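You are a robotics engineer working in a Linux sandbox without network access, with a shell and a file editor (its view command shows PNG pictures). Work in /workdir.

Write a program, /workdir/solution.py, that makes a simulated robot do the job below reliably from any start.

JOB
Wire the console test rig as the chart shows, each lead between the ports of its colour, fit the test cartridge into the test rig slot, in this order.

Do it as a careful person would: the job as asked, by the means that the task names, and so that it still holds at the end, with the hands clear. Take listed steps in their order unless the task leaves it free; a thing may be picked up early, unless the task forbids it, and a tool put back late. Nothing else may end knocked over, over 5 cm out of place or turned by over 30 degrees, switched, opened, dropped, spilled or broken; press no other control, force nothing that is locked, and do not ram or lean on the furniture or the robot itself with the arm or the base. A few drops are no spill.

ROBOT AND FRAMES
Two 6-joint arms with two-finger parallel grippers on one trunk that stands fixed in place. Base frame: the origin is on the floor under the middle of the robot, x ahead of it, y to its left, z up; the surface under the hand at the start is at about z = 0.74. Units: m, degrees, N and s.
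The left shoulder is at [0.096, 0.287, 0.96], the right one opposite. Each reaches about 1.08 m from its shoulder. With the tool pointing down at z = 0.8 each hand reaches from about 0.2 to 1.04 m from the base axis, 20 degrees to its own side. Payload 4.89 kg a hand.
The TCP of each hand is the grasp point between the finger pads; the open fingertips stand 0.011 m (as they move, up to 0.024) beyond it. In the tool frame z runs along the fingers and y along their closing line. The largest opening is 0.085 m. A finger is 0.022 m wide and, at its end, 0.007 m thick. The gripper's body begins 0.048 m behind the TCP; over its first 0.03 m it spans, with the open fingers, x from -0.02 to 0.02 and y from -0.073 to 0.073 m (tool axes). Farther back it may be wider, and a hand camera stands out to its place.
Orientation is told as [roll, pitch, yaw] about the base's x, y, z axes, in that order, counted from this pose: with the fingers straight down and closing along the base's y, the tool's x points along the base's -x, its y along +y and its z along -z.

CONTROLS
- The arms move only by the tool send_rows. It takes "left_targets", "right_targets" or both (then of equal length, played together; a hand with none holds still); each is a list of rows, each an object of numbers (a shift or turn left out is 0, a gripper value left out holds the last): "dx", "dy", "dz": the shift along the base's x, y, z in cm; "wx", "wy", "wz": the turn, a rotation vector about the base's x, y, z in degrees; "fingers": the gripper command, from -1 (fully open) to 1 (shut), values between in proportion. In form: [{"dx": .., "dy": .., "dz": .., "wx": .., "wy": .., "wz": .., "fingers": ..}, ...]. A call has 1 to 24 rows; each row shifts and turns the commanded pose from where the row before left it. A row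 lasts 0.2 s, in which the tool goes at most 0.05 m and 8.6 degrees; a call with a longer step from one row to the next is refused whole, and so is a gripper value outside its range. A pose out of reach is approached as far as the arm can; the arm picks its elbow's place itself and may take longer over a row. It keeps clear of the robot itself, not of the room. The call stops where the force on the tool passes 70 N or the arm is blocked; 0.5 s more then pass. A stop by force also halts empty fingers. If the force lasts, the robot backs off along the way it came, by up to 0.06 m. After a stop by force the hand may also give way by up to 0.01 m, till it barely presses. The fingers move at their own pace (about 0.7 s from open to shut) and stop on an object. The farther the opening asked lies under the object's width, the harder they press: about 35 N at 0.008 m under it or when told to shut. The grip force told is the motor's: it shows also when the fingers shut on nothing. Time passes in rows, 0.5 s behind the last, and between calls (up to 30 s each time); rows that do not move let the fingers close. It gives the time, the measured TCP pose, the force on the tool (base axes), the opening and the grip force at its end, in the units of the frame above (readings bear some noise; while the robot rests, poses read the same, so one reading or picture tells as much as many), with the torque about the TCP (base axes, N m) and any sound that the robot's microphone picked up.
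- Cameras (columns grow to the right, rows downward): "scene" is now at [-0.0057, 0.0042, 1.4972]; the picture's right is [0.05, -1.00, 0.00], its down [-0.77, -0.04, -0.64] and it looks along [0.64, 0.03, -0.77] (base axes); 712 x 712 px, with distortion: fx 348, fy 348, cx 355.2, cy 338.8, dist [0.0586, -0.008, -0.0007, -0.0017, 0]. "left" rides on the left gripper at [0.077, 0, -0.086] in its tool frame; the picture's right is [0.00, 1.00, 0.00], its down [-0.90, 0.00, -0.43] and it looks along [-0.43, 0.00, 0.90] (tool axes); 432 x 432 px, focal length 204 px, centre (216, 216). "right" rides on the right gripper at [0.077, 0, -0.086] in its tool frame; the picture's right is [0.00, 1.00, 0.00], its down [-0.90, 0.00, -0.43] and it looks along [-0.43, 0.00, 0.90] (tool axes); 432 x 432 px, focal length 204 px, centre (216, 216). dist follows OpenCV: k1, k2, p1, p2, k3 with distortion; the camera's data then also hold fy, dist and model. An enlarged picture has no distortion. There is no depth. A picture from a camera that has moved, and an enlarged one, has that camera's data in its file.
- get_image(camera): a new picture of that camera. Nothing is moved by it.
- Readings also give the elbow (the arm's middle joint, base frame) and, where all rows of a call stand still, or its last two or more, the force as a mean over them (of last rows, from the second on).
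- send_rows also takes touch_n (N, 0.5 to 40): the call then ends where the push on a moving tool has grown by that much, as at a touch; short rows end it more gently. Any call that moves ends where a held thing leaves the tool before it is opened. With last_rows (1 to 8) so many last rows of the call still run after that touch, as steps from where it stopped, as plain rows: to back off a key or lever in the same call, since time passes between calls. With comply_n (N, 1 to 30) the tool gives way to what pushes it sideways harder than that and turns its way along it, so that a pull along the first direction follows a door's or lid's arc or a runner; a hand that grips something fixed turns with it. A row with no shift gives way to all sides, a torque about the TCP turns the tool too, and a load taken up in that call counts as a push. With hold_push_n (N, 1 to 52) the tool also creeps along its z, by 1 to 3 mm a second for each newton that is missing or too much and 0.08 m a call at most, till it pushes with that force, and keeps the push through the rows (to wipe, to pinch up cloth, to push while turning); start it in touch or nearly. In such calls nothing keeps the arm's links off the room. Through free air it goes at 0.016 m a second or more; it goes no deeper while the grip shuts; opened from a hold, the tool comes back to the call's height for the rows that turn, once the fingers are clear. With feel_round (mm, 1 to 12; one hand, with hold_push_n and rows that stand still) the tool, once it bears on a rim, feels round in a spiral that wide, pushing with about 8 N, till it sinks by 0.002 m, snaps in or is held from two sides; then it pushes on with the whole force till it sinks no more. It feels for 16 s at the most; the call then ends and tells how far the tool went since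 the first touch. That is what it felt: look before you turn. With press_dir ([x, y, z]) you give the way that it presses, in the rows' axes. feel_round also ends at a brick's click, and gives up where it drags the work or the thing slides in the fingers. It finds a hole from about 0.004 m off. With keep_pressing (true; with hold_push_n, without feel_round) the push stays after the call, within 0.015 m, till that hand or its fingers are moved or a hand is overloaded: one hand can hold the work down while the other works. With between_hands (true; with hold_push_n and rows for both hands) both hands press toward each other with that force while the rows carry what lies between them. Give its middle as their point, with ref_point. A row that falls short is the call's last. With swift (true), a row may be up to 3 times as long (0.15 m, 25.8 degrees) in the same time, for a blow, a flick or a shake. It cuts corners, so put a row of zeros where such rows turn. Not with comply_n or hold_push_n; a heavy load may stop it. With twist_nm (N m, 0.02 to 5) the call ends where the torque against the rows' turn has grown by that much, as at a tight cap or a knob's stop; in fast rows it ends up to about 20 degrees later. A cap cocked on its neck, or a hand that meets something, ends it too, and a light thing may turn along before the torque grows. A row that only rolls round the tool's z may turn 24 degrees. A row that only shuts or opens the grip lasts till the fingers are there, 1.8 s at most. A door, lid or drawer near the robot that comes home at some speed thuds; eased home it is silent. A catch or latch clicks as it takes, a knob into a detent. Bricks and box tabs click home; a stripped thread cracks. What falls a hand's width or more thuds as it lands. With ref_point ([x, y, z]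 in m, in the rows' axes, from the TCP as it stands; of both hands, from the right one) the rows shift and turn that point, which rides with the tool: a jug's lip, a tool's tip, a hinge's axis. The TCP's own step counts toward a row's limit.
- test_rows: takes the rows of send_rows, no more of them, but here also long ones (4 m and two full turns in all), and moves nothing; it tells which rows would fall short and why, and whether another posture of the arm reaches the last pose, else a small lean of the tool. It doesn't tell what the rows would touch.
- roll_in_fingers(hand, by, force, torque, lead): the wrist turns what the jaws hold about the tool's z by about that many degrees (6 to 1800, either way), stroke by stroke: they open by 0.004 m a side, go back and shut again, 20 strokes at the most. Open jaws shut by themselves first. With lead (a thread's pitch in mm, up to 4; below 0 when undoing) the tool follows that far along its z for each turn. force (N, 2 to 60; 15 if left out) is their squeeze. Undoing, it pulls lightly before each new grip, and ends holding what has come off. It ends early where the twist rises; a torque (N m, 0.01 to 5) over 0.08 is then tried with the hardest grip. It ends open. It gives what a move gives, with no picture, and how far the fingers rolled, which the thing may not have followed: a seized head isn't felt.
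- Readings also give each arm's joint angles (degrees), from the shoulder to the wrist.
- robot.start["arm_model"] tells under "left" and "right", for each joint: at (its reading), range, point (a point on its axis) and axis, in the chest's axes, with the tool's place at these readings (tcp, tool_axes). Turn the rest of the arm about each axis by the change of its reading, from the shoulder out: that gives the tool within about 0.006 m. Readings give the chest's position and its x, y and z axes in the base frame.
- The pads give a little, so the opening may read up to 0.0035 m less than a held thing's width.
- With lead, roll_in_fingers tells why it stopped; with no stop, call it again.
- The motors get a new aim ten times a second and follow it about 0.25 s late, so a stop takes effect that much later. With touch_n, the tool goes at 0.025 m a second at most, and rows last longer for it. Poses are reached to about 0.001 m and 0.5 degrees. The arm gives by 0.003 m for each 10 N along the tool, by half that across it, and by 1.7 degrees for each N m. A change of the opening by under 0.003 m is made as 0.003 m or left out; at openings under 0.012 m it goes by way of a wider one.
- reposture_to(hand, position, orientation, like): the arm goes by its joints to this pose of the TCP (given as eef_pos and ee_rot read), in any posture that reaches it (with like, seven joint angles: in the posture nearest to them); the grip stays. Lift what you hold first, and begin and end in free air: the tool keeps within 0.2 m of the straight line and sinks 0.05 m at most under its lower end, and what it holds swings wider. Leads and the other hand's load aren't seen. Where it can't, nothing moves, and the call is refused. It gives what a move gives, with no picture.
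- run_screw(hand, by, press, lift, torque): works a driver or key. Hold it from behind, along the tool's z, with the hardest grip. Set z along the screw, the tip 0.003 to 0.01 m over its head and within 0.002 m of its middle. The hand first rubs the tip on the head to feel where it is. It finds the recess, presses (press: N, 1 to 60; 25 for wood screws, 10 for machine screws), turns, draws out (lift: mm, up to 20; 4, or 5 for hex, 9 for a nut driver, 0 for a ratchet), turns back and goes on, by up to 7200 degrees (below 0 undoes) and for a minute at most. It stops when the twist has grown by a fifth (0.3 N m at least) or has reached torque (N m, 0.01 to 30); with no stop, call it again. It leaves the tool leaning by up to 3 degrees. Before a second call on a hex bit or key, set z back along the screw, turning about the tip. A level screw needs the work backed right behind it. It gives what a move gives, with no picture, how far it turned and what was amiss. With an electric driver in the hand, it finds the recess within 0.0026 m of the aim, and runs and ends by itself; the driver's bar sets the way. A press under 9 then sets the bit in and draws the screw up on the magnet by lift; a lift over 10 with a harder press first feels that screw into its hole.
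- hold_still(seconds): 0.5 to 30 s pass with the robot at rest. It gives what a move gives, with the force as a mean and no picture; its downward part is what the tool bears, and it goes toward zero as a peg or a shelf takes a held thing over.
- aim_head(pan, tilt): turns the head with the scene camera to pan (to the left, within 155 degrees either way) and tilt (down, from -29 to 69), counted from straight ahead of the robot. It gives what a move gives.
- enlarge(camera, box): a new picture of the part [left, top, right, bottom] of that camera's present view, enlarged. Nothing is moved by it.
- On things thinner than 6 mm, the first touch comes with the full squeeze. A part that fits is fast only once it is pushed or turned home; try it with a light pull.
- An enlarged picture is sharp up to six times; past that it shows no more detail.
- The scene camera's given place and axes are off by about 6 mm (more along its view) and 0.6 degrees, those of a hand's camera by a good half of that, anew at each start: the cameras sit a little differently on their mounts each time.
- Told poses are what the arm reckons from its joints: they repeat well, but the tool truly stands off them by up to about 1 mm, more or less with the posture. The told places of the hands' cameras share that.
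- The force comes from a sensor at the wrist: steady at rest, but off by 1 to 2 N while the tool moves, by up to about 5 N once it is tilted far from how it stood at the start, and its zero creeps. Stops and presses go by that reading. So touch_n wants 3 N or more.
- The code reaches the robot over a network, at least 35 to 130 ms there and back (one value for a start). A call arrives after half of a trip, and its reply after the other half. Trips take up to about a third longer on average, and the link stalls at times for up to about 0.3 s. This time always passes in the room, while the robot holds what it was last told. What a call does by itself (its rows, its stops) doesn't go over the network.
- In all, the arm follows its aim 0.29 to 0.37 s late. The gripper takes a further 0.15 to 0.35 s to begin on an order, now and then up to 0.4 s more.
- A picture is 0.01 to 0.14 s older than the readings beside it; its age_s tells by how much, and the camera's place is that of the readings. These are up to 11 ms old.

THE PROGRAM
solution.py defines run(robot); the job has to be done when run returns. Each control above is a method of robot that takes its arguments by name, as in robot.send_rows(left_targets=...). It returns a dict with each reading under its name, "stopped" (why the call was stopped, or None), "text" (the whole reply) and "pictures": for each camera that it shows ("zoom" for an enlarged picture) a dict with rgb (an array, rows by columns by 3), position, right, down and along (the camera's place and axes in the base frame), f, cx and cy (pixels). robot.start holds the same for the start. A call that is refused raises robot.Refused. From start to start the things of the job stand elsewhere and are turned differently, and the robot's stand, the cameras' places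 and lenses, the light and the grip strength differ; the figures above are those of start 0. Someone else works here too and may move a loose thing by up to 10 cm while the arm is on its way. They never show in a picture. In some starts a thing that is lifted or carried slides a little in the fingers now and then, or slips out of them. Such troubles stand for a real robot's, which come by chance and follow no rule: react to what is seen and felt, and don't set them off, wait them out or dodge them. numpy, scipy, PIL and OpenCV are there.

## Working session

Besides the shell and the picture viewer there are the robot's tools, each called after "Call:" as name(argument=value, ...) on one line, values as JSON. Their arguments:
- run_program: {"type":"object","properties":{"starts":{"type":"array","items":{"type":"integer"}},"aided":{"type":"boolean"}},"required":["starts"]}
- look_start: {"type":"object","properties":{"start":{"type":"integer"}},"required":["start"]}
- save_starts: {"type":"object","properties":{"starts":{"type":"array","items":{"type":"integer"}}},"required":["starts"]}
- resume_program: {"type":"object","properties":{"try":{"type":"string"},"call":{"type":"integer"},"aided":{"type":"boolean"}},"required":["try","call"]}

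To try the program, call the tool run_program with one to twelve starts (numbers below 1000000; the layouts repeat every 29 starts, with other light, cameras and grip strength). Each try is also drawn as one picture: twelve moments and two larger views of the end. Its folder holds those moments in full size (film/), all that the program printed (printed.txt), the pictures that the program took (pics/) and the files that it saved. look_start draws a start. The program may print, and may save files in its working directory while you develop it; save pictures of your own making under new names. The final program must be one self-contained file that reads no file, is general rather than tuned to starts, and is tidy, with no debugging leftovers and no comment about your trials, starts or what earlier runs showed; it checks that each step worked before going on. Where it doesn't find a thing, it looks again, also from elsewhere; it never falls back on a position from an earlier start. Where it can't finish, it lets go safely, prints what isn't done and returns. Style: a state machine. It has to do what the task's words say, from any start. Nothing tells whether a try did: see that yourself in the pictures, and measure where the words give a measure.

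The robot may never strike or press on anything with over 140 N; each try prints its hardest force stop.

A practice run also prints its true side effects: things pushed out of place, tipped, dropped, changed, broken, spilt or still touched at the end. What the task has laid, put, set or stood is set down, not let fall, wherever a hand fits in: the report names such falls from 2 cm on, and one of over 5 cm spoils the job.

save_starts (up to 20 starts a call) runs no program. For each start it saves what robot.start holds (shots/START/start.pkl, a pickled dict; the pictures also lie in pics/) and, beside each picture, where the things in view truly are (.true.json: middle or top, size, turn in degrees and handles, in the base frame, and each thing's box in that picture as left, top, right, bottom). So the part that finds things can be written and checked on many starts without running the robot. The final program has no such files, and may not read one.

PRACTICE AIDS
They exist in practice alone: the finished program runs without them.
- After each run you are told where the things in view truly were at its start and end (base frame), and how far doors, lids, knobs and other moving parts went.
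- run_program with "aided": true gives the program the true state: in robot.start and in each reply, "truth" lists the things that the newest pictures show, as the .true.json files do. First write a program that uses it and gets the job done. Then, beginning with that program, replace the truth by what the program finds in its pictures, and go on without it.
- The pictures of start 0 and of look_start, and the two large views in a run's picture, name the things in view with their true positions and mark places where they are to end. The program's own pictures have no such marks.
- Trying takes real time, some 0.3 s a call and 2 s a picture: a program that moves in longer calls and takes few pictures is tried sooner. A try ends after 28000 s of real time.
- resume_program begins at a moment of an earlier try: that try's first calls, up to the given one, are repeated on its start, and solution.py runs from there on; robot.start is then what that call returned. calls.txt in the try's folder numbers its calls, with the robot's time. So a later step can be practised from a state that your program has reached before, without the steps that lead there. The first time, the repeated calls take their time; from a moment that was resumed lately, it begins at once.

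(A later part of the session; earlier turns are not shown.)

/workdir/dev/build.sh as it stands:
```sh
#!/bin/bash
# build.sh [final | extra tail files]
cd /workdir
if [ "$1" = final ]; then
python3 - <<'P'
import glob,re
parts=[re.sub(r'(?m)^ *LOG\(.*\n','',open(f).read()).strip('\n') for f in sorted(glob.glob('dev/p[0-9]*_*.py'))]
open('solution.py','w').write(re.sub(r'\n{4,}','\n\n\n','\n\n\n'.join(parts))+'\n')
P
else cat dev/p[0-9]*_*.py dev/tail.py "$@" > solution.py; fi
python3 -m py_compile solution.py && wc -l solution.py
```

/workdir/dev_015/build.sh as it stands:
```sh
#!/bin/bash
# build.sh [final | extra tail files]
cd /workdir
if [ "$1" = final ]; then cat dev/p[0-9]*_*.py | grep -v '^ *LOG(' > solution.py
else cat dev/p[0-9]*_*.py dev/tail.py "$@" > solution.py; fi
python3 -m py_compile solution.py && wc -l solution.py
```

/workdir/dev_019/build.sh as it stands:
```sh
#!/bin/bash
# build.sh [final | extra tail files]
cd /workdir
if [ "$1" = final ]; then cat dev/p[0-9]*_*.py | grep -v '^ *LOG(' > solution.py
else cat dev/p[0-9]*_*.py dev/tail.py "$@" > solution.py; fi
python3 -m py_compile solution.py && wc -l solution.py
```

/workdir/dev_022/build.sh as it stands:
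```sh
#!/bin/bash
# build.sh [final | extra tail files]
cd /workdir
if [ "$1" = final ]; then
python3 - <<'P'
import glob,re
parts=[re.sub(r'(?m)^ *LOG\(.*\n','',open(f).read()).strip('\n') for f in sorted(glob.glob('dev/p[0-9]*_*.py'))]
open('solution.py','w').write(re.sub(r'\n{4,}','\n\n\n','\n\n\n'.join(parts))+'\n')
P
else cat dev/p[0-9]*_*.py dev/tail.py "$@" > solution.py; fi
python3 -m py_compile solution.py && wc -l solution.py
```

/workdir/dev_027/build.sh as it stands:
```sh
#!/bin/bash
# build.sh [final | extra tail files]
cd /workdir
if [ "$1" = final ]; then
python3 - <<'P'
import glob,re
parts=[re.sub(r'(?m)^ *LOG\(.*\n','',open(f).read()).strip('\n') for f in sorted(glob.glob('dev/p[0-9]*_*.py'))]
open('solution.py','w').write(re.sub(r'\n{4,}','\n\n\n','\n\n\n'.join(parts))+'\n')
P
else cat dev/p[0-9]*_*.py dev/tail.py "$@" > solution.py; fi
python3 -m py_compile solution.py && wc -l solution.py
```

```bash
cd /workdir && dev/build.sh final && md5sum solution.py && cat solution.py | sed -n 1,520p
```

```text
1743 solution.py
cf067e8e1d7d08117434bfecd76d59df  solution.py
"""Wire the console test rig, then fit the test cartridge.

The program is a state machine (class Job). It finds the rig by its coloured ports,
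calibrates each hand's camera on them, plugs in the five leads one plug at a time,
inspects the wiring and fits the cartridge with its label to the front.

Unless a name says otherwise, places are in the rig frame: x runs into the rig from
the plane of its ports, y along the row of ports to the left, z up from the floor.
Lengths are in metres, angles in degrees, forces in newtons.
"""
from dataclasses import dataclass, field
from functools import cache, cached_property
from itertools import combinations, product

import cv2
import numpy as np
from scipy.optimize import least_squares, minimize
from scipy.spatial.transform import Rotation

# ------------------------------------------------------------------ the rig and its parts

BENCH_Z = 0.740
BOARD_Z = 0.754
PORT_Z = 0.784
PORT_RADIUS = 0.0105
# The two ports (left, right) that the chart joins with the lead of each colour.
PORTS = {
    "yellow": (0.1466, -0.0267),
    "white": (0.1016, -0.0717),
    "red": (0.0564, -0.1168),
    "black": (0.2985, 0.2066),
    "blue": (-0.1707, -0.2839),
}
PIN_LENGTH = {"yellow": 0.009, "white": 0.009, "red": 0.009, "black": 0.010, "blue": 0.014}
BODY_LENGTH = {"yellow": 0.0365, "white": 0.0372, "red": 0.0361, "black": 0.0346, "blue": 0.0366}
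PLUG_LENGTH = 0.036
PLUG_RADIUS = 0.006
CORD_RADIUS = 0.0021
# A plug's radius (second row) at distances behind its front face (first row).
PLUG_PROFILE = ((0.0, 0.020, 0.027, 0.0271, 0.036), (0.006, 0.006, 0.0045, 0.004, 0.0032))
LYING_Z = BENCH_Z + PLUG_RADIUS
GRIP_BEHIND = 0.016        # the fingers' middle stands this far behind a plug's front face
RIM_POINTS = 10
SLOT = np.array([0.0555, 0.131, 0.830])            # the middle of the slot's mouth
SLOT_DEPTH = 0.014
CARTRIDGE_SIZE = np.array([0.012, 0.070, 0.062])   # its thickness, width and height
# Boxes as (lowest corner, highest corner).
BENCH = ((-1.0, -1.0, 0.0), (1.0, 1.0, BENCH_Z))
BOARD = ((-0.015, -0.431, BENCH_Z), (0.113, 0.435, BOARD_Z))
SUPPLY = ((0.0, 0.260, BOARD_Z), (0.100, 0.336, 0.820))
CONSOLE = ((0.0, 0.030, BOARD_Z), (0.115, 0.233, 0.816))
SCALER = ((0.0, -0.200, BOARD_Z), (0.115, 0.000, 0.816))
MONITOR = ((0.0, -0.390, BOARD_Z), (0.100, -0.225, 0.888))
COLLAR = ((0.042, 0.089, 0.816), (0.069, 0.173, 0.830))
CHART = ((0.190, -0.210, BENCH_Z), (0.300, 0.210, 1.010))
HOLDER = ((0.009, 0.382, BOARD_Z), (0.051, 0.405, 0.765))
STORED_CARTRIDGE = ((-0.006, 0.386, BOARD_Z), (0.066, 0.401, 0.817))
SEATED_PLUGS = {y: ((-0.045, y - 0.007, 0.765), (0.0, y + 0.007, 0.791)) for ys in PORTS.values() for y in ys}
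BARE_RIG = (BOARD, SUPPLY, CONSOLE, SCALER, MONITOR, COLLAR, HOLDER, CHART)
RIG = (*BARE_RIG, STORED_CARTRIDGE)
WIRED_RIG = (*BARE_RIG, *SEATED_PLUGS.values(), BENCH)

# ------------------------------------------------------------------ the robot

MAX_OPENING = 0.085
WIDE_OPENING = 0.024       # at which the fingers pass a plug with room to spare
NARROW_OPENING = 0.017     # at which they just pass it
FINGERTIP = 0.024          # how far the nearly shut fingertips stand beyond the TCP
FINGER_WIDTH = 0.022
FINGER_THICKNESS = 0.007
FINGER_LINK = 0.057        # the fingers swing on links this long, so their tips draw back as they open
# The gripper's body, its camera and the wrist, as boxes in the tool frame.
TOOL_BODY = (((-0.020, -0.070, -0.095), (0.020, 0.070, -0.045)),
             ((-0.055, -0.045, -0.160), (0.040, 0.045, -0.080)),
             ((0.060, -0.022, -0.120), (0.101, 0.022, -0.082)),
             ((-0.060, -0.060, -0.300), (0.060, 0.060, -0.160)))
ROW_TIME = 0.2
TRAVEL_X = 0.125           # this far in, the gripper passes in front of the chart
TRAVEL_Z = 0.94            # at this height the gripper passes over the rig
POINTING_DOWN = np.diag([-1.0, 1.0, -1.0])
X, Y, Z = np.eye(3)


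# ------------------------------------------------------------------ geometry

def turn(yaw=0.0, pitch=0.0):
    """The rotation that raises the x axis by pitch, then swings it left by yaw."""
    return Rotation.from_euler("yz", [-pitch, yaw], degrees=True).as_matrix()


def tool_axes(yaw, pitch):
    """The axes of a tool whose fingers lean forward from straight down by pitch."""
    return turn(yaw, pitch) @ POINTING_DOWN


def wrap(angle):
    return (angle + 180.0) % 360.0 - 180.0


def unit(vector):
    return vector / np.linalg.norm(vector)


def point(x, y, z):
    return np.array([x, y, z], float)


def port_at(y):
    return point(0.0, y, PORT_Z)


def open_place(place):
    """The nearest place on the bench over which a hand can stand clear of the chart and the wall."""
    x, y = np.clip(place[:2], (-0.25, -0.62), (0.22, 0.62))
    if x > CHART[0][0] - 0.14:
        y = np.copysign(max(abs(y), CHART[1][1] + 0.11), y)
    return point(x, y, BENCH_Z)


def box_points(box, count=2):
    """A lattice of places that fills a box; its corners if the count is two."""
    return np.stack(np.meshgrid(*np.linspace(*box, count).T), axis=-1).reshape(-1, 3)


class Frame:
    """Where the rig frame lies in the base frame."""

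    def __init__(self, origin=(0.0, 0.0, 0.0), yaw=0.0):
        self.origin, self.yaw, self.axes = np.array(origin, float), yaw, turn(yaw)

    def to_base(self, places):
        return self.origin + places @ self.axes.T

    def to_rig(self, places):
        return (places - self.origin) @ self.axes

    def then(self, other):
        """The frame that lies at `other` within this one."""
        return Frame(self.to_base(other.origin), self.yaw + other.yaw)


class View:
    """An undistorted picture with its camera's place.

    `mount` (shift and rotation vector, in the camera's axes) corrects the told place.
    """

    def __init__(self, picture, frame, mount=np.zeros(6)):
        told = np.column_stack([picture[k] for k in ("right", "down", "along")])
        self.picture = picture
        self.rgb = picture["rgb"]
        self.f = picture["f"]
        self.centre = np.array([picture["cx"], picture["cy"]]) - 0.5
        self.position = frame.to_rig(picture["position"] + told @ mount[:3])
        self.axes = frame.axes.T @ told @ Rotation.from_rotvec(mount[3:]).as_matrix()

    @cached_property
    def colours(self):
        return colour_maps(self.rgb)

    def project(self, places):
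        local = (np.asarray(places) - self.position) @ self.axes
        return self.centre + self.f * local[..., :2] / np.maximum(local[..., 2:], 1e-3)

    def ray(self, pixel):
        return unit(self.axes @ np.append((pixel - self.centre) / self.f, 1.0))

    def at_height(self, pixel, z):
        ray = self.ray(pixel)
        return self.position + ray * (z - self.position[2]) / ray[2]

    def shows(self, places, border=0):
        pixels = self.project(places)
        return np.all((pixels >= border) & (pixels <= len(self.rgb) - 1 - border), axis=-1)

    def sample(self, image, places):
        """The values of `image` (laid out like the picture) at a 2-D grid of places."""
        pixels = self.project(places).astype(np.float32)
        return cv2.remap(image, pixels[..., 0], pixels[..., 1], cv2.INTER_LINEAR)

    def covered_by(self, boxes):
        """A mask of the pixels that the boxes cover."""
        mask = np.zeros(self.rgb.shape[:2], np.uint8)
        for box in boxes:
            pixels = np.clip(self.project(box_points(box)), -1e5, 1e5).round().astype(np.int32)
            cv2.fillConvexPoly(mask, cv2.convexHull(pixels), 1)
        return mask.astype(bool)


# ------------------------------------------------------------------ colours

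def ramp(values, zero, one):
    return np.clip((values - zero) / (one - zero), 0.0, 1.0)


def colour_maps(rgb):
    """How much each pixel is of each colour, from 0 to 1. Gold counts as yellow."""
    red, green, blue = cv2.GaussianBlur(rgb.astype(np.float32), (0, 0), 0.7).transpose(2, 0, 1)
    total = red + green + blue + 10
    greenish, bluish = (green - red) / total, (blue - green) / total
    is_red = ramp(greenish - 0.5 * np.minimum(bluish, 0), -0.10, -0.22)
    is_yellow = ramp(bluish + 0.6 * np.maximum(greenish, 0), -0.09, -0.17)
    is_blue = ramp(bluish, 0.09, 0.17)
    plain = (1 - is_blue) * (1 - is_yellow)

    # The green bench, white and black are told apart by comparison with the bench nearby.
    weight = plain * ramp(greenish, 0.10, 0.16)

    def against_bench(values, usual):
        return values * cv2.blur(weight + 1e-3, (81, 81)) / cv2.blur(weight * values + 1e-3 * usual, (81, 81))

    is_green = ramp(against_bench(greenish, 0.24) + against_bench(green - red, 50.0), 0.75, 1.25)
    is_light = ramp(against_bench(green, 90.0), 0.95, 1.25)
    grey = plain * (1 - is_green) * (1 - is_red)
    purple = (ramp(bluish - 1.8 * greenish, 0.06, 0.12) * ramp(bluish + greenish, -0.04, 0.02)
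              * ramp(greenish, 0.09, 0.05))
    return {"bench": plain * is_green, "grey": grey, "white": grey * is_light, "black": grey * (1 - is_light),
            "red": plain * is_red, "yellow": is_yellow * (1 - is_red),
            "blue": is_blue * ramp(greenish, -0.03, 0.04), "purple": purple}


def disc(diameter):
    return cv2.getStructuringElement(cv2.MORPH_ELLIPSE, (diameter, diameter))


def largest_patch(mask):
    """The (column, row) of each cell in the largest patch of a mask; none if it has only specks."""
    mask = cv2.morphologyEx(mask.astype(np.uint8), cv2.MORPH_OPEN, np.ones((3, 3), np.uint8))
    _, labels, stats, _ = cv2.connectedComponentsWithStats(mask)
    return np.argwhere(labels.T == 1 + np.argmax(np.r_[stats[1:, cv2.CC_STAT_AREA], 0]))


# ------------------------------------------------------------------ finding the rig

def find_rig(view):
    """The rig's frame within the view's frame, from its coloured ports, or None."""
    matches = []
    for colour in ("yellow", "red", "blue"):
        _, _, stats, centres = cv2.connectedComponentsWithStats((view.colours[colour] > 0.5).astype(np.uint8))
        for (_, _, _, _, area), centre in zip(stats[1:], centres[1:]):
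            if view.ray(centre)[2] > -0.1:
                continue
            place = view.at_height(centre, PORT_Z)
            full = np.pi * (view.f * PORT_RADIUS / np.linalg.norm(place - view.position)) ** 2
            if 0.2 * full < area < 2.0 * full:
                matches += [(y, place[:2]) for y in PORTS[colour]]
    ys = np.array([y for y, _ in matches])
    places = np.array([place for _, place in matches])
    best, most = None, 3
    for i, j in combinations(range(len(ys)), 2):
        if abs(ys[i] - ys[j]) < 0.08:
            continue
        row = (places[i] - places[j]) / (ys[i] - ys[j])
        if abs(np.linalg.norm(row) - 1) > 0.08 or row[1] < 0.7:
            continue
        agree = np.linalg.norm(places[i] + np.outer(ys - ys[i], row) - places, axis=1) < 0.008
        if len(set(ys[agree])) > most:
            best, most = agree, len(set(ys[agree]))
    if best is None:
        return None
    row, origin = np.polyfit(ys[best], places[best], 1)
    return Frame((*origin, 0.0), np.degrees(np.arctan2(-row[0], row[1])))


def find_port(view, y):
    """The pixel at the middle of a port, found by its point symmetry, or None."""
    step, half = 0.00025, 90
    across, up = np.meshgrid(*[np.arange(-half, half + 1) * step] * 2)
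    grid = port_at(y) + across[..., None] * Y + up[..., None] * Z
    if not view.shows(port_at(y) + 0.014 * np.array([Y, -Y, Z, -Z])).all():
        return None
    patch = cv2.GaussianBlur(view.sample(view.rgb, grid).astype(np.float32), (0, 0), 1.5)
    disc = np.hypot(*np.mgrid[-48:49, -48:49]) <= 48

    def asymmetry(shift):
        part = cv2.getRectSubPix(patch, disc.shape, (half + shift[0], half + shift[1]))
        spread = part[disc].var(axis=0).sum() + 1.0
        return ((part - part[::-1, ::-1])[disc] ** 2).sum(axis=1).mean() / (2 * spread)

    start = np.array(min(((i, j) for i in range(-32, 33, 4) for j in range(-32, 33, 4)), key=asymmetry), float)
    found = minimize(asymmetry, start, method="Nelder-Mead",
                     options={"xatol": 0.05, "initial_simplex": start + [[0, 0], [2, 0], [0, 2]]})
    if found.fun > 0.12:
        return None
    return view.project(port_at(y) + step * (found.x[0] * Y + found.x[1] * Z))


def adjust(frame, sightings):
    """The rig frame and camera mount that best explain (picture, port y, pixel) sightings.

    Also gives each sighting's miss at the port.
    """
    def solved(values):
        return frame.then(Frame(values[:3], np.degrees(values[3]))), values[4:]

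    def misses(values):
        result = []
        for picture, y, pixel in sightings:
            view = View(picture, *solved(values))
            distance = np.linalg.norm(port_at(y) - view.position)
            result.append((view.project(port_at(y)) - pixel) * distance / view.f)
        return np.array(result)

    spread = np.array([0.05, 0.05, 0.001, 0.05] + [0.003] * 3 + [0.006] * 3)
    fit = least_squares(lambda v: np.r_[misses(v).ravel() / 0.0003, v / spread],
                        np.zeros(10), loss="soft_l1", x_scale=0.001)
    return *solved(fit.x), np.linalg.norm(misses(fit.x), axis=1)


def find_slot(view, leeway):
    """The rig's frame within the view's frame, from the slot's dark collar seen from above, or None.

    The collar may lie off its place by the leeway; the larger that is, the rougher the result.
    """
    step, size = 0.00025, np.ptp(COLLAR, axis=0)[:2]
    back, left = (np.arange(-half, half, step) for half in size / 2 + leeway)
    plan = view.sample(np.ascontiguousarray(view.rgb[..., 0]), SLOT + left[:, None, None] * Y + back[:, None] * X)
    _, dark = cv2.threshold(plan, 0, 1, cv2.THRESH_BINARY_INV + cv2.THRESH_OTSU)
    dark = cv2.morphologyEx(dark, cv2.MORPH_OPEN, disc(3))
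    for outline in cv2.findContours(dark, cv2.RETR_LIST, cv2.CHAIN_APPROX_NONE)[0]:
        corners = cv2.boxPoints(cv2.minAreaRect(outline)) * step + (back[0], left[0])
        short, long = sorted(np.diff(corners[:3], axis=0), key=np.linalg.norm)
        if abs(np.linalg.norm([short, long], axis=1) - size).max() < 0.0015 + 0.06 * leeway:
            yaw = -np.degrees(np.arctan(long[0] / long[1]))
            return Frame(SLOT + np.append(corners.mean(axis=0), 0.0) - turn(yaw) @ SLOT, yaw)
    return None


# ------------------------------------------------------------------ finding plugs

SURE = 0.75                # the score from which a match is taken for a plug


@dataclass
class Plug:
    """A plug's pose: the middle of its body's front face and the way its pin points."""
    front: np.ndarray
    yaw: float
    pitch: float = 0.0
    score: float = 0.0     # how well it matched when it was found

    @property
    def axis(self):
        return turn(self.yaw, self.pitch)[:, 0]

    def at(self, ahead):
        """The place on the axis that lies so far ahead of the front face."""
        return self.front + np.multiply.outer(ahead, self.axis)

    def moved(self, ahead=0.0, left=0.0, yaw=0.0, pitch=0.0):
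        """The plug shifted along its own axes and turned about the place where it is gripped."""
        middle = self.at(-GRIP_BEHIND) + turn(self.yaw, self.pitch) @ (ahead, left, 0.0)
        yaw, pitch = self.yaw + yaw, self.pitch + pitch
        return Plug(middle + GRIP_BEHIND * turn(yaw, pitch)[:, 0], yaw, pitch, self.score)

    def resting(self):
        """The plug raised or lowered so that it rests on the bench."""
        behind, radius = np.array(PLUG_PROFILE)
        lowest = (self.at(-behind)[:, 2] - radius * np.cos(np.radians(self.pitch))).min()
        return Plug(self.front + (BENCH_Z - lowest) * Z, self.yaw, self.pitch, self.score)

    def outline(self, eye):
        """Places on the body's outline as seen from the eye, and the way out at each.

        The first RIM_POINTS of them lie on the rim of the front face.
        """
        axis, sight = self.axis, unit(self.front - eye)
        side = unit(np.cross(axis, sight))
        ahead, radial = np.cross(sight, side), np.cross(side, axis)
        slant = radial @ ahead
        angle = np.arccos(np.linspace(-0.8, 0.8, RIM_POINTS))[:, None]
        rim = self.front + PLUG_RADIUS * (np.cos(angle) * side + np.sin(angle) * radial * np.sign(slant))
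        rim_out = np.cos(angle) * abs(slant) * side + np.sin(angle) * ahead
        behind = np.linspace(0.001, PLUG_LENGTH - 0.001, 24)
        across = np.outer(np.interp(behind, *PLUG_PROFILE), side)
        return (np.vstack([rim, self.at(-behind) + across, self.at(-behind) - across]),
                np.vstack([rim_out / np.linalg.norm(rim_out, axis=1, keepdims=True), [side] * 24, [-side] * 24]))


def find_edges(view, colour, places, outward, reach):
    """Where the colour ends within `reach` of an outline.

    Gives which outline points have such an edge, and for these its pixel and the way
    out in metres per pixel.
    """
    offsets = np.linspace(-reach, reach, 25)
    profiles = view.sample(view.colours[colour], places[:, None] + offsets[:, None] * outward[:, None])
    found = (profiles[:, :3].mean(axis=1) > 0.6) & (profiles[:, -3:].mean(axis=1) < 0.35)
    edges = places + outward * reach * (2 * profiles.mean(axis=1, keepdims=True) - 1)
    pixels = view.project(edges)
    steps = (view.project(edges + 0.001 * outward) - pixels) / 0.001
    return found, pixels[found], (steps / (steps ** 2).sum(axis=1, keepdims=True))[found]


def fit_plug(guess, colour, view, leeway, reaches=(0.003, 0.002, 0.0015)):
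    """Fit a plug's outline to a view; `leeway` (ahead, left, yaw) bounds softly how far it may move.

    Gives the plug and the shares of its rim and of its sides that the view bears out.
    """
    pixel_size = np.linalg.norm(guess.front - view.position) / view.f      # colours bleed by about a pixel
    scale = np.r_[leeway, pixel_size]
    values = np.zeros(len(scale))

    def placed(values):
        ahead, left, yaw, bleed = values * scale
        plug = guess.moved(ahead, left, yaw)
        places, outward = plug.outline(view.position)
        return plug, places + bleed * outward, outward

    def misses(values, found, pixels, ways):
        return ((pixels - view.project(placed(values)[1][found])) * ways).sum(axis=1)

    def errors(values, *edges):
        edge_errors = misses(values, *edges) / 0.0004
        return np.r_[edge_errors / (1 + edge_errors ** 2) ** 0.25, values]

    for reach in reaches:
        edges = find_edges(view, colour, *placed(values)[1:], reach)
        values = least_squares(errors, values, args=edges, max_nfev=8).x
    borne_out = edges[0].copy()
    borne_out[borne_out] = abs(misses(values, *edges)) < 0.0008
    return placed(values)[0], borne_out[:RIM_POINTS].mean(), borne_out[RIM_POINTS:].mean()


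def half_widths(plug, colour, view, ahead, most):
    """Half the width that the colour has in a view, across places on a plug's axis."""
    left, step = np.linspace(-most, most, 51, retstep=True)
    image = view.colours["grey" if colour in ("white", "black") else colour]
    return view.sample(image, plug.at(ahead)[:, None] + np.outer(left, turn(plug.yaw)[:, 1])).sum(axis=1) * step / 2


def fit_ends(guess, colour, view, resting=False):
    """Shift a plug along its axis and pitch it, so that its body ends where a view shows it to.

    The view is from above and behind, where the length that shows depends much on the pitch.
    """
    marked = np.array([0.0025, 0.004])         # half widths that mark the tail and the front
    ahead = np.arange(-0.055, 0.022, 0.0002)
    middle = np.searchsorted(ahead, -PLUG_LENGTH / 2)
    excess = half_widths(guess, colour, view, ahead, 0.005) - np.where(ahead < ahead[middle], *marked)
    totals = np.cumsum(np.clip(excess, -0.0004, 0.0004))
    ends = view.project(guess.at(ahead[[totals[:middle].argmin(), middle + totals[middle:].argmax()]]))
    heights = np.sqrt(np.array([0.003, PLUG_RADIUS]) ** 2 - marked ** 2)
    marks = np.array([(-BODY_LENGTH[colour], 0.0, -heights[0]), (0.0, 0.0, heights[1])])

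    def placed(values):
        plug = guess.moved(ahead=values[0] / 1000, pitch=values[1])
        return plug.resting() if resting else plug

    def misses(values):
        plug = placed(values)
        return (view.project(plug.front + marks @ turn(plug.yaw, plug.pitch).T) - ends).ravel()

    return placed(least_squares(misses, np.zeros(2), bounds=((-25, -30), (25, 20))).x)


def support(plug, colour, view):
    """The share of a plug's sides that a view shows where they should be; below zero if it lacks the rim."""
    _, rim, sides = fit_plug(plug, colour, view, (0.0005, 0.001, 3.0), (0.0015,))
    return sides if rim >= 0.2 else -1.0


def fits_on_bench(guess, colour, view):
    """The poses of a loose plug that a close view bears out, the likeliest first. It may stand nose down."""
    leeway = 0.003, 0.002, 4.0
    flat = fit_plug(guess, colour, view, leeway)[0]
    steep = fit_plug(Plug(flat.front, flat.yaw, -25.0).resting(), colour, view, leeway)[0]
    fits = fit_ends(flat, colour, view, resting=True), flat, fit_ends(steep, colour, view, resting=True)
    supports = np.array([support(fit, colour, view) for fit in fits])
    return [fits[i] for i in np.argsort(-(supports + (0.1, 0.05, 0.0))) if supports[i] >= 0.4]


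def reaches_port(y, view):
    """Whether a view from above shows a plug's body against the board, right in front of a port."""
    across = np.outer((-0.010, -0.003, 0.003, 0.010), Y)
    strips = view.sample(view.rgb, port_at(y) - np.arange(0.003, 0.013, 0.001)[:, None, None] * X + across)
    body, board = strips[:, 1:3].mean(axis=1), strips[:, ::3].mean(axis=1)
    return np.median(np.linalg.norm(body - board, axis=1) / np.linalg.norm(body + board, axis=1)) > 0.1


def gap_at_port(y, colour, view):
    """How far a port's plug stands out, told by its tapering tail in a view from above. Infinite if it's gone.

    The misses are capped, so that a cord that lies across the plug counts little.
    """
    behind, gaps = np.arange(0.016, 0.050, 0.0005), np.arange(-0.005, 0.015, 0.0005)
    radii = half_widths(Plug(port_at(y), 0.0), colour, view, -behind, 0.008)
    profiles = np.interp(behind - gaps[:, None], *PLUG_PROFILE, right=CORD_RADIUS)
    bleeds = np.linspace(-0.0002, 0.0007, 4)[:, None, None]
    misses = np.minimum(abs(radii - profiles - bleeds), 0.0008).mean(axis=-1).min(axis=0)
    best = (misses + 0.006 * abs(gaps)).argmin()
    return gaps[best] if misses[best] < 0.0006 and reaches_port(y, view) else np.inf


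class Plan:
    """A view of the bench round a place, redrawn from above with one cell to the millimetre."""

    def __init__(self, view, place, half=200):
        steps = np.arange(-half, half + 1) * 0.001
        self.view = view
        self.places = point(place[0], place[1], LYING_Z) + steps[:, None, None] * X + steps[None, :, None] * Y
        self.seen = view.sample((~view.covered_by(RIG)).astype(np.float32), self.places) > 0.99
        self.colours = {name: view.sample(image, self.places) * self.seen
                        for name, image in view.colours.items()}
        other = (self.colours["bench"] < 0.5).astype(np.uint8)
        wide = cv2.morphologyEx(other, cv2.MORPH_OPEN, disc(31))
        self.clutter = (cv2.morphologyEx(other, cv2.MORPH_OPEN, disc(3)) > wide) & self.seen

    def likeness(self, colour, cells, yaw):
        """How well a plug matches that has the middle of its thick part at each cell."""
        ahead, left = np.mgrid[-42:24:2, -10:11:2].reshape(2, -1) * 0.001
        beyond = abs(left) - np.interp(-ahead, *PLUG_PROFILE)
        alongside = (ahead < 0) & (ahead > -PLUG_LENGTH)
        tip = PIN_LENGTH[colour]
        parts = ((colour, 1.0, alongside & (beyond < -0.0005)),
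                 (colour, -0.6, alongside & (beyond > 0.0015) & (beyond < 0.005)),
                 (colour, -0.4, (ahead > 0.003) & (ahead < 0.007) & (abs(left) > 0.003) & (beyond < 0.001)),
                 (colour, -0.2, (ahead > tip + 0.003) & (beyond < -0.001)),
                 ("yellow", 0.2, (ahead > 0.003) & (ahead < tip) & (left == 0)))
        offsets = np.column_stack([ahead + 0.01, left]) @ turn(yaw)[:2, :2].T * 1000
```

```bash
cd /workdir && sed -n 520,1000p solution.py
```

```text
        offsets = np.column_stack([ahead + 0.01, left]) @ turn(yaw)[:2, :2].T * 1000
        score = 0.0
        for name, weight, part in parts:
            at = np.clip(cells[:, None] + offsets[part].round().astype(int), 0, len(self.places) - 1)
            score += weight * self.colours[name][at[..., 0], at[..., 1]].mean(axis=1)
        return score

    def plugs(self, colour, least_likeness=0.75):
        """The plugs of a colour that lie on the bench, the clearest first."""
        cells = np.argwhere(cv2.erode(self.pieces(colour), disc(7)))
        if not len(cells):
            return []
        yaws = np.arange(-180.0, 180.0, 6.0)
        scores = np.array([self.likeness(colour, cells, yaw) for yaw in yaws])
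        plugs = []
        while scores.max() > least_likeness and len(plugs) < 3:
            best_yaw, best_cell = np.unravel_index(scores.argmax(), scores.shape)
            guess = Plug(self.places[tuple(cells[best_cell])], yaws[best_yaw], 0.0, scores.max()).moved(ahead=0.01)
            plug, rim, sides = fit_plug(guess, colour, self.view, (0.003, 0.002, 6.0))
            plug.score = (guess.score + sides + min(2 * rim, 1.0)) / 3
            plugs.append(plug)
            ahead, left, _ = ((self.places[tuple(cells.T)] - guess.front) @ turn(guess.yaw)).T
            scores[:, (abs(ahead + 0.012) < 0.025) & (abs(left) < 0.008)] = 0
        return sorted(plugs, key=lambda plug: -plug.score)

    def pieces(self, colour):
        """The cells of a colour's lead, without the fringes of other things."""
        mask = ((self.colours[colour] > 0.5) & self.clutter).astype(np.uint8)
        return cv2.morphologyEx(mask, cv2.MORPH_OPEN, disc(3))

    def cord(self, colour):
        """The cells of a colour's lead, without its plugs."""
        pieces = self.pieces(colour)
        return pieces > cv2.dilate(cv2.erode(pieces, disc(9)), disc(17))

    def stretches(self, colour):
        """Straight bits of a lead's cord with room for the fingers, each given as a plug that is gripped there."""
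        cord = self.places[self.cord(colour) & (cv2.blur(self.colours["bench"], (41, 41)) > 0.65)]
        for place in cord[::25]:
            near = cord[np.linalg.norm(cord - place, axis=1) < 0.011]
            middle = near.mean(axis=0)
            _, spread, ways = np.linalg.svd((near - middle) / np.sqrt(len(near)), full_matrices=False)
            if len(near) > 50 and spread[0] > 0.0055 and spread[1] < 0.002:
                for x, y, _ in (ways[0], -ways[0]):
                    stretch = Plug(middle, np.degrees(np.arctan2(y, x))).moved(ahead=GRIP_BEHIND)
                    if self.footing(stretch, colour) == (0.0, WIDE_OPENING):
                        yield stretch

    def way_on(self, colour):
        """Where a lead's cord runs out of the view, or None."""
        cord = self.places[tuple(largest_patch(self.pieces(colour)).T[::-1])]
        distances = np.linalg.norm(cord - self.places.mean(axis=(0, 1)), axis=1)
        return cord[distances.argmax()] if len(cord) > 150 and distances.max() > 0.1 else None

    def lead_across(self, colour):
        """The colour of a lead whose cord lies across this one and cuts it in two, or None."""
        count, labels, stats, _ = cv2.connectedComponentsWithStats(self.pieces(colour))
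        near_pieces = np.zeros(labels.shape, np.uint8)
        for piece in range(1, count):
            if stats[piece, cv2.CC_STAT_AREA] > 100:
                near_pieces += cv2.dilate((labels == piece).astype(np.uint8), disc(15))
        amounts = {other: self.cord(other)[near_pieces > 1].sum() for other in PORTS if other != colour}
        other = max(amounts, key=amounts.get)
        return other if amounts[other] > 8 else None

    def footing(self, plug, colour):
        """Where the fingers can stand on the bare bench, astride a plug or its cord and no other lead.

        Gives how far that is behind the place of the grip and their opening, or None.
        """
        ahead, left, _ = ((self.places[self.clutter] - plug.at(-GRIP_BEHIND)) @ turn(plug.yaw)).T
        foreign = sum(self.pieces(other) for other in PORTS if other != colour)[self.clutter] > 0
        for back in np.arange(0.0, 0.06, 0.008):
            radius = np.interp(GRIP_BEHIND + back - FINGER_WIDTH / 2, *PLUG_PROFILE)
            for opening in (WIDE_OPENING, 0.020, NARROW_OPENING, 0.013):
                inner = np.where(foreign, radius + 0.001, opening / 2 - 0.001)
                in_the_way = ((abs(left) > inner) & (abs(left) < opening / 2 + FINGER_THICKNESS + 0.001)
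                              & (abs(ahead + back) < FINGER_WIDTH / 2 + 0.001))
                if opening > 2 * radius + 0.004 and in_the_way.sum() < 5:
                    return back, opening
        return None


# ------------------------------------------------------------------ finding the cartridge

CARTRIDGE_CORNERS = box_points((-CARTRIDGE_SIZE / 2, CARTRIDGE_SIZE / 2))
# Parts of the labelled face, in the cartridge's axes: the label, and the purple above and below it.
LABEL = ((-0.006, -0.024, 0.003), (-0.006, 0.024, 0.021))
ABOVE_LABEL = ((-0.006, -0.024, 0.027), (-0.006, 0.024, 0.028))
BELOW_LABEL = ((-0.006, -0.024, -0.012), (-0.006, 0.024, -0.004))


@dataclass
class Cartridge:
    """The cartridge's pose. Fitted in the slot, it has the axes of the rig."""
    middle: np.ndarray
    axes: np.ndarray
    label_seen: bool = False       # if not, it may be half turned about any of its axes

    def places(self, own_places):
        return self.middle + own_places @ self.axes.T

    def shows_in(self, view):
        inside = self.places(0.7 * box_points((-CARTRIDGE_SIZE / 2, CARTRIDGE_SIZE / 2), 7))
        return view.sample(view.colours["purple"], inside[None]).mean() > 0.3

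    def label_contrast(self, view):
        """How clearly a view shows the label where it should be, up to 1."""
        if unit(self.middle - view.position) @ self.axes[:, 0] < 0.2:
            return 0.0
        label, *round_it = (view.sample(view.colours["purple"], self.places(box_points(part, 12))[None]).mean()
                            for part in (LABEL, ABOVE_LABEL, BELOW_LABEL))
        return min(round_it) - label

    def turned_by_label(self, views):
        """The cartridge with its axes set by the label, if one of the views shows that."""
        turns = [Cartridge(self.middle, self.axes * (a, b, a * b), True) for a, b in product((1, -1), repeat=2)]
        contrasts = [max(map(cartridge.label_contrast, views)) for cartridge in turns]
        return turns[np.argmax(contrasts)] if max(contrasts) > 0.35 else self


def cartridge_pixels(view):
    """The pixels of the cartridge in a view, or None."""
    pixels = largest_patch(view.colours["purple"] > 0.5)
    return pixels if len(pixels) > 200 else None


def fit_cartridge(views):
    """Fit the cartridge's box to its silhouettes in two or more views. None if it doesn't fit."""
    angles = np.radians(np.arange(0, 360, 10))
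    ways = np.array([np.cos(angles), np.sin(angles)])
    extents = [(cartridge_pixels(view) @ ways).max(axis=0) + 1.0 for view in views]
    across = [np.eye(3) - np.outer(ray, ray)
              for ray in (view.ray(cartridge_pixels(view).mean(axis=0)) for view in views)]
    middle = np.linalg.lstsq(sum(across), sum(a @ view.position for a, view in zip(across, views)), rcond=None)[0]

    def misses(middle, axes):
        corners = middle + CARTRIDGE_CORNERS @ np.swapaxes(axes, -1, -2)
        return np.concatenate([((view.project(corners) @ ways).max(axis=-2) - extent)
                               * np.linalg.norm(middle - view.position) / view.f
                               for view, extent in zip(views, extents)], axis=-1)

    def errors(values):
        """A silhouette may well fall short of the box, where that is hidden or dark, but not go beyond it."""
        miss = misses(values[:3] / 30, Rotation.from_rotvec(values[3:]).as_matrix()) / 0.0005
        return np.where(miss > 0, np.sqrt(np.log1p(miss ** 2)), miss / (1 + miss ** 2) ** 0.25)

    turns = Rotation.from_euler("xyz", list(product(range(0, 180, 15), repeat=3)), degrees=True)
    likely = np.argsort((misses(middle, turns.as_matrix()) ** 2).sum(axis=1))[:24:3]
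    best = min((least_squares(errors, np.r_[middle * 30, turns[i].as_rotvec()], max_nfev=40) for i in likely),
               key=lambda fit: fit.cost)
    cartridge = Cartridge(best.x[:3] / 30, Rotation.from_rotvec(best.x[3:]).as_matrix())
    miss = misses(cartridge.middle, cartridge.axes)
    return cartridge.turned_by_label(views) if (abs(miss) < 0.001).mean() > 0.6 and miss.min() > -0.002 else None


# ------------------------------------------------------------------ the hands

def fingertip(opening):
    """How far the fingertips stand beyond the TCP at an opening."""
    return FINGERTIP - FINGER_LINK + np.sqrt(FINGER_LINK ** 2 - (opening / 2 - 0.006) ** 2)


@cache
def tool_places(opening):
    """Places that fill the gripper at an opening, in the tool frame."""
    fingers, knuckles = opening / 2 + 0.016, min(opening / 2 + 0.039, 0.073)
    boxes = (((-0.011, -fingers, -0.016), (0.011, fingers, fingertip(opening))),
             ((-0.020, -knuckles, -0.045), (0.020, knuckles, fingertip(opening) - 0.040)), *TOOL_BODY)
    return np.vstack([box_points(box, 7) for box in boxes])


@dataclass
class Pose:
    """A pose of the TCP."""
    position: np.ndarray
    yaw: float = 0.0
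    pitch: float = 0.0

    @property
    def axes(self):
        return tool_axes(self.yaw, self.pitch)

    def shifted(self, shift):
        return Pose(self.position + shift, self.yaw, self.pitch)

    def at_least(self, z):
        return self.shifted(max(z - self.position[2], 0.0) * Z)

    def carries(self, places):
        """Where places given in the tool frame lie."""
        return self.position + places @ self.axes.T

    def backed_off(self, distance):
        return self.shifted(-distance * self.axes[:, 2])

    def clearance(self, boxes=RIG, opening=2 * PLUG_RADIUS):
        """How far the tool stands from the boxes."""
        places = self.carries(tool_places(opening))
        return min(np.linalg.norm(places - np.clip(places, *box), axis=1).min() for box in boxes)


def pose_with(tool_place, place, yaw, pitch):
    """The pose that brings a place in the tool frame to `place`."""
    return Pose(place - tool_axes(yaw, pitch) @ tool_place, yaw, pitch)


class Bump(Exception):
    """A move that should have been free has met something."""


class Hand:
    """One arm with its gripper and camera, and the rig frame as this arm measures it."""

    def __init__(self, robot, name):
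        self.robot, self.name = robot, name
        self.side = 1 if name == "left" else -1
        self.reply = robot.start
        self.sounds = ""           # what was heard since this was last cleared
        self.frame, self.mount = Frame(), np.zeros(6)
        self.aim = position, axes = self.measured()
        camera = View(robot.start["pictures"][name], self.frame)
        self.size, self.focal, self.centre = len(camera.rgb), camera.f, camera.centre + 0.5
        self.eye, self.eye_axes = (camera.position - position) @ axes, axes.T @ camera.axes

    # ---- readings

    def read(self, key):
        return np.array(self.reply[f"{self.name}_{key}"])

    def measured(self):
        """The TCP's measured position and axes."""
        axes = Rotation.from_euler("xyz", self.read("ee_rot"), degrees=True).as_matrix()
        return self.frame.to_rig(self.read("eef_pos")), self.frame.axes.T @ axes @ POINTING_DOWN

    def as_pose(self, position, axes):
        """A pose whose yaw is counted as far round as the wrist is turned."""
        yaw = np.degrees(np.arctan2(-axes[0, 1], axes[1, 1]))
        pitch = np.degrees(np.arctan2((turn(yaw).T @ axes)[0, 2], -axes[2, 2]))
        joints = self.read("joint angles")
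        wrist = self.side * (joints[6] - joints[0]) - self.frame.yaw
        return Pose(position, wrist + wrap(yaw - wrist), pitch)

    @property
    def pose(self):
        """The commanded pose, which rows count from."""
        return self.as_pose(*self.aim)

    @property
    def actual(self):
        return self.as_pose(*self.measured())

    @property
    def width(self):
        return float(self.read("gripper_width"))

    def set_frame(self, frame):
        position, axes = self.aim
        self.aim = frame.to_rig(self.frame.to_base(position)), frame.axes.T @ self.frame.axes @ axes
        self.frame = frame

    # ---- reach

    def bearing(self, pose):
        """The heading of the arm's plane (base frame), and how far out and up the wrist is in it."""
        wrist = self.frame.to_base(pose.carries(-0.242 * Z)) - point(0.06, 0.42 * self.side, 0.96)
        out = np.sqrt(max(wrist[0] ** 2 + wrist[1] ** 2 - 0.133 ** 2, 1e-6))
        heading = np.arctan2(wrist[1], wrist[0]) + self.side * np.arctan2(0.133, out)
        return np.degrees(heading), out, wrist[2]

    def reaches(self, pose):
        heading, out, up = self.bearing(pose)
        plane = turn(heading)
        link = unit(np.cross(self.frame.axes @ pose.axes[:, 2], plane[:, 1])) @ plane
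        return np.hypot(out - 0.1 * link[0], up - 0.1 * link[2]) < 0.802

    def within_wrist_range(self, pose):
        """The pose, with its yaw turned by whole turns into the wrist's range."""
        middle = self.bearing(pose)[0] - self.frame.yaw
        return Pose(pose.position, middle + wrap(pose.yaw - middle), pose.pitch)

    def leaning(self, tool_place, place, yaw, least_pitch):
        """The most upright pose in reach that brings a place in the tool frame to `place`."""
        poses = [pose_with(tool_place, place, yaw, pitch) for pitch in np.arange(least_pitch, 56.0, 5.0)]
        return next(filter(self.reaches, poses), poses[-1])

    # ---- moving

    def send(self, rows, **options):
        for first in range(0, len(rows), 24):
            self.reply = self.robot.send_rows(**{f"{self.name}_targets": rows[first:first + 24]}, **options)
            self.sounds += self.reply["text"].partition("heard:")[2].partition("\n")[0]
            if self.reply["stopped"]:
                return False
        return True

    def path(self, poses, speed, smoothing):
        """Poses, one to a row, along straight lines through the given ones."""
        corners = [np.r_[pose.position, pose.yaw, pose.pitch] for pose in (self.pose, *poses)]
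        steps = [corners[0]] * (smoothing - 1)
        for start, end in zip(corners, corners[1:]):
            count = max(np.linalg.norm((end - start)[:3]) / (speed * ROW_TIME),
                        np.linalg.norm((end - start)[3:]) / 8.0, 1.0)
            steps += list(np.linspace(start, end, int(np.ceil(count)) + 1)[1:])
        steps += [corners[-1]] * (smoothing - 1)
        means = np.lib.stride_tricks.sliding_window_view(steps, smoothing, axis=0).mean(axis=-1)
        return [Pose(mean[:3], *mean[3:]) for mean in means]

    def move(self, *poses, speed=0.22, smoothing=1, opening=None, **options):
        """Go through the poses. False if the call was stopped or fell short.

        A smoothing of several rows starts and ends gently and rounds the corners.
        Unless the move feels for a touch, it raises Bump where it meets something.
        """
        position, axes = start = self.aim
        rows = []
        for pose in self.path(poses, speed, smoothing):
            shift = self.frame.axes @ (pose.position - position) * 100
            spin = self.frame.axes @ Rotation.from_matrix(pose.axes @ axes.T).as_rotvec(degrees=True)
            rows.append(dict(zip(("dx", "dy", "dz", "wx", "wy", "wz"), map(float, np.r_[shift, spin]))))
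            position, axes = pose.position, pose.axes
        if opening is not None:
            rows[0]["fingers"] = self.fingers(opening)
        finished = self.send(rows, **options)
        reached, reached_axes = self.measured()
        on_course = Rotation.from_matrix(reached_axes @ axes.T).magnitude() < np.radians(3)
        feels = "touch_n" in options
        if not feels and ("force" in (self.reply["stopped"] or "") or np.linalg.norm(self.read("force")) > 15):
            self.aim = reached, reached_axes
            raise Bump
        if finished and on_course and (feels or np.linalg.norm(reached - position) < 0.008):
            self.aim = position, axes
            return True
        if feels and on_course:
            line = unit(position - start[0])
            self.aim = start[0] + line * ((reached - start[0]) @ line), axes
        else:
            self.aim = reached, reached_axes
        return False

    def shift(self, shift, **options):
        return self.move(self.pose.shifted(shift), **options)

    def settle(self):
        """Let the arm come to rest, and count further rows from where it then is."""
        self.send([{"dx": 0.0}])
        self.aim = self.measured()

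    def touch_down(self, pose, opening):
        """Lower the open fingers gently till they stand on the bench at the pose. False if they end too high."""
        self.move(pose.shifted(0.014 * Z), speed=0.12, opening=opening)
        self.settle()
        self.move(pose.shifted(0.008 * Z), pose.shifted(-0.004 * Z), speed=0.015, touch_n=4)
        return self.actual.position[2] < pose.position[2] + 0.008

    def feel_in(self, way, force):
        """Press the held thing along a way, and feel round with it till it sinks in."""
        self.send([{"dx": 0.0}] * 5, hold_push_n=force, feel_round=5, press_dir=(self.frame.axes @ way).tolist())
        self.aim = self.measured()

    def is_fast(self, way_out):
        """Whether the held thing has snapped in, and holds against a light pull."""
        if "snap" not in self.sounds:
            return False
        self.sounds = ""
        if not self.reply["stopped"]:
            self.move(self.actual, speed=0.02)
        gave_way = self.shift(0.008 * way_out, speed=0.003, touch_n=4)
        return not gave_way and "pop" not in self.sounds

    def travel(self, pose, **options):
        """Go to a pose by way of the free air over the rig and in front of the chart."""
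        def way_out(end):
            way = [end.at_least(TRAVEL_Z)] if end.position[2] < TRAVEL_Z - 0.01 else []
            if end.position[0] > TRAVEL_X + 0.01 and abs(self.pose.position[1] - pose.position[1]) > 0.1:
                way.append(end.at_least(TRAVEL_Z).shifted((TRAVEL_X - end.position[0]) * X))
            return way

        return self.move(*filter(self.reaches, way_out(self.pose) + way_out(pose)[::-1]), pose, **options)

    def park(self):
        aside = Pose(self.frame.to_rig(point(0.42, 0.55 * self.side, 1.12)), -self.frame.yaw)
        self.move(self.pose.at_least(TRAVEL_Z), aside)

    @staticmethod
    def fingers(opening):
        return float(np.clip(1 - 2 * opening / MAX_OPENING, -1, 1))

    def grip(self, opening):
        self.send([{"fingers": self.fingers(opening)}])

    # ---- seeing

    def look(self, place, size):
        """An enlarged view, `size` pixels of the camera's picture wide, round a place."""
        position, axes = self.aim
        local = ((place - position) @ axes - self.eye) @ self.eye_axes - self.mount[:3]
        middle = np.clip(self.centre + self.focal * local[:2] / local[2], size / 2, self.size - size / 2)
        box = [float(v) for v in np.r_[middle - size / 2, middle + size / 2]]
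        picture = self.robot.enlarge(camera=self.name, box=box)["pictures"]["zoom"]
        return View(picture, self.frame, self.mount)

    def viewpoint(self, place, distance, yaw=0.0, least_pitch=0.0):
        """A pose from which the camera sees a place clear of the fingers."""
        return self.leaning(self.eye + distance * Z, place, yaw, least_pitch)

    def overview(self, place, distance):
        """A viewpoint over a place, as upright and as near to the distance as the rig allows."""
        poses = [self.viewpoint(place, distance + more, 0.0, pitch)
                 for pitch, more in product((0.0, 15.0, 30.0, 45.0), (0.0, 0.04))]
        return next((pose for pose in poses if pose.clearance(RIG, MAX_OPENING) > 0.015), poses[-1])


# ------------------------------------------------------------------ holding things

@dataclass
class Hold:
    """How a plug sits in the fingers."""
    front: np.ndarray      # the middle of its front face, in the tool frame
    level: float           # the tool's pitch at which it is level

    @classmethod
    def of(cls, plug, pose):
        return cls((plug.front - pose.position) @ pose.axes, pose.pitch - plug.pitch)

    @classmethod
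    def usual(cls, pitch):
        """The hold of a plug that lay flat while the fingers stood on the bench."""
        lean = np.radians(pitch)
        depth = FINGERTIP - (PLUG_RADIUS - FINGER_WIDTH / 2 * np.sin(lean)) / np.cos(lean)
        return cls(depth * Z + GRIP_BEHIND * tool_axes(0.0, pitch)[0], pitch)

    def plug(self, pose):
        return Plug(pose.carries(self.front), pose.yaw, pose.pitch - self.level)

    def pose(self, front, yaw=0.0, nose_up=0.0):
        return pose_with(self.front, front, yaw, self.level + nose_up)


@dataclass
class Grasp:
    """A way to take the cartridge, and to stand it on one of its narrow sides."""
    pose: Pose
    width: float           # of the cartridge between the fingers
    foot: np.ndarray       # the middle of that side, in the tool frame
    level: float           # the tool's pitch at which that side is down
    slot_yaw: float        # the tool's yaw at which the cartridge goes into the slot; None if it can't

    @property
    def opening(self):
        return min(self.width + 0.014, MAX_OPENING)

    def standing(self, place, yaw):
        return pose_with(self.foot, place, yaw, self.level)


def ways_to_turn(cartridge):
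    """Ways to take the cartridge and bring it nearer to upright, the best first.

    Each is the tool's yaw, its pitch at taking and at standing, the cartridge's axis between
    the fingers, and the axis that is to point up, with its sign.
    """
    ways = []
    for (closing, upward), side, sign in product(((0, 2), (1, 2), (0, 1), (2, 1)), (1, -1), (1, -1)):
        across = side * cartridge.axes[:, closing]
        if abs(across[2]) > 0.35:
            continue
        yaw = np.degrees(np.arctan2(-across[0], across[1]))
        ahead, _, up = sign * cartridge.axes[:, upward] @ turn(yaw)
        lean = np.degrees(np.arctan2(-ahead, up))
        if abs(lean) < 3:
            lean = 0.0
        turns_left = 1 if upward == 1 else 2 if sign < 0 and cartridge.label_seen else 0
        for level in range(-50, 51, 5):
            if abs(lean + level) <= 55:
                fits_slot = cartridge.label_seen and (closing, turns_left, level) == (0, 0, 0)
                cost = (turns_left, not fits_slot, max(abs(level), abs(lean + level)) + abs(yaw) / 90)
                slot_yaw = -90.0 * side if fits_slot else None
                ways.append((cost, (yaw, lean + level, level, closing, upward, sign, slot_yaw)))
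    return [way for _, way in sorted(ways, key=lambda entry: entry[0])]
```

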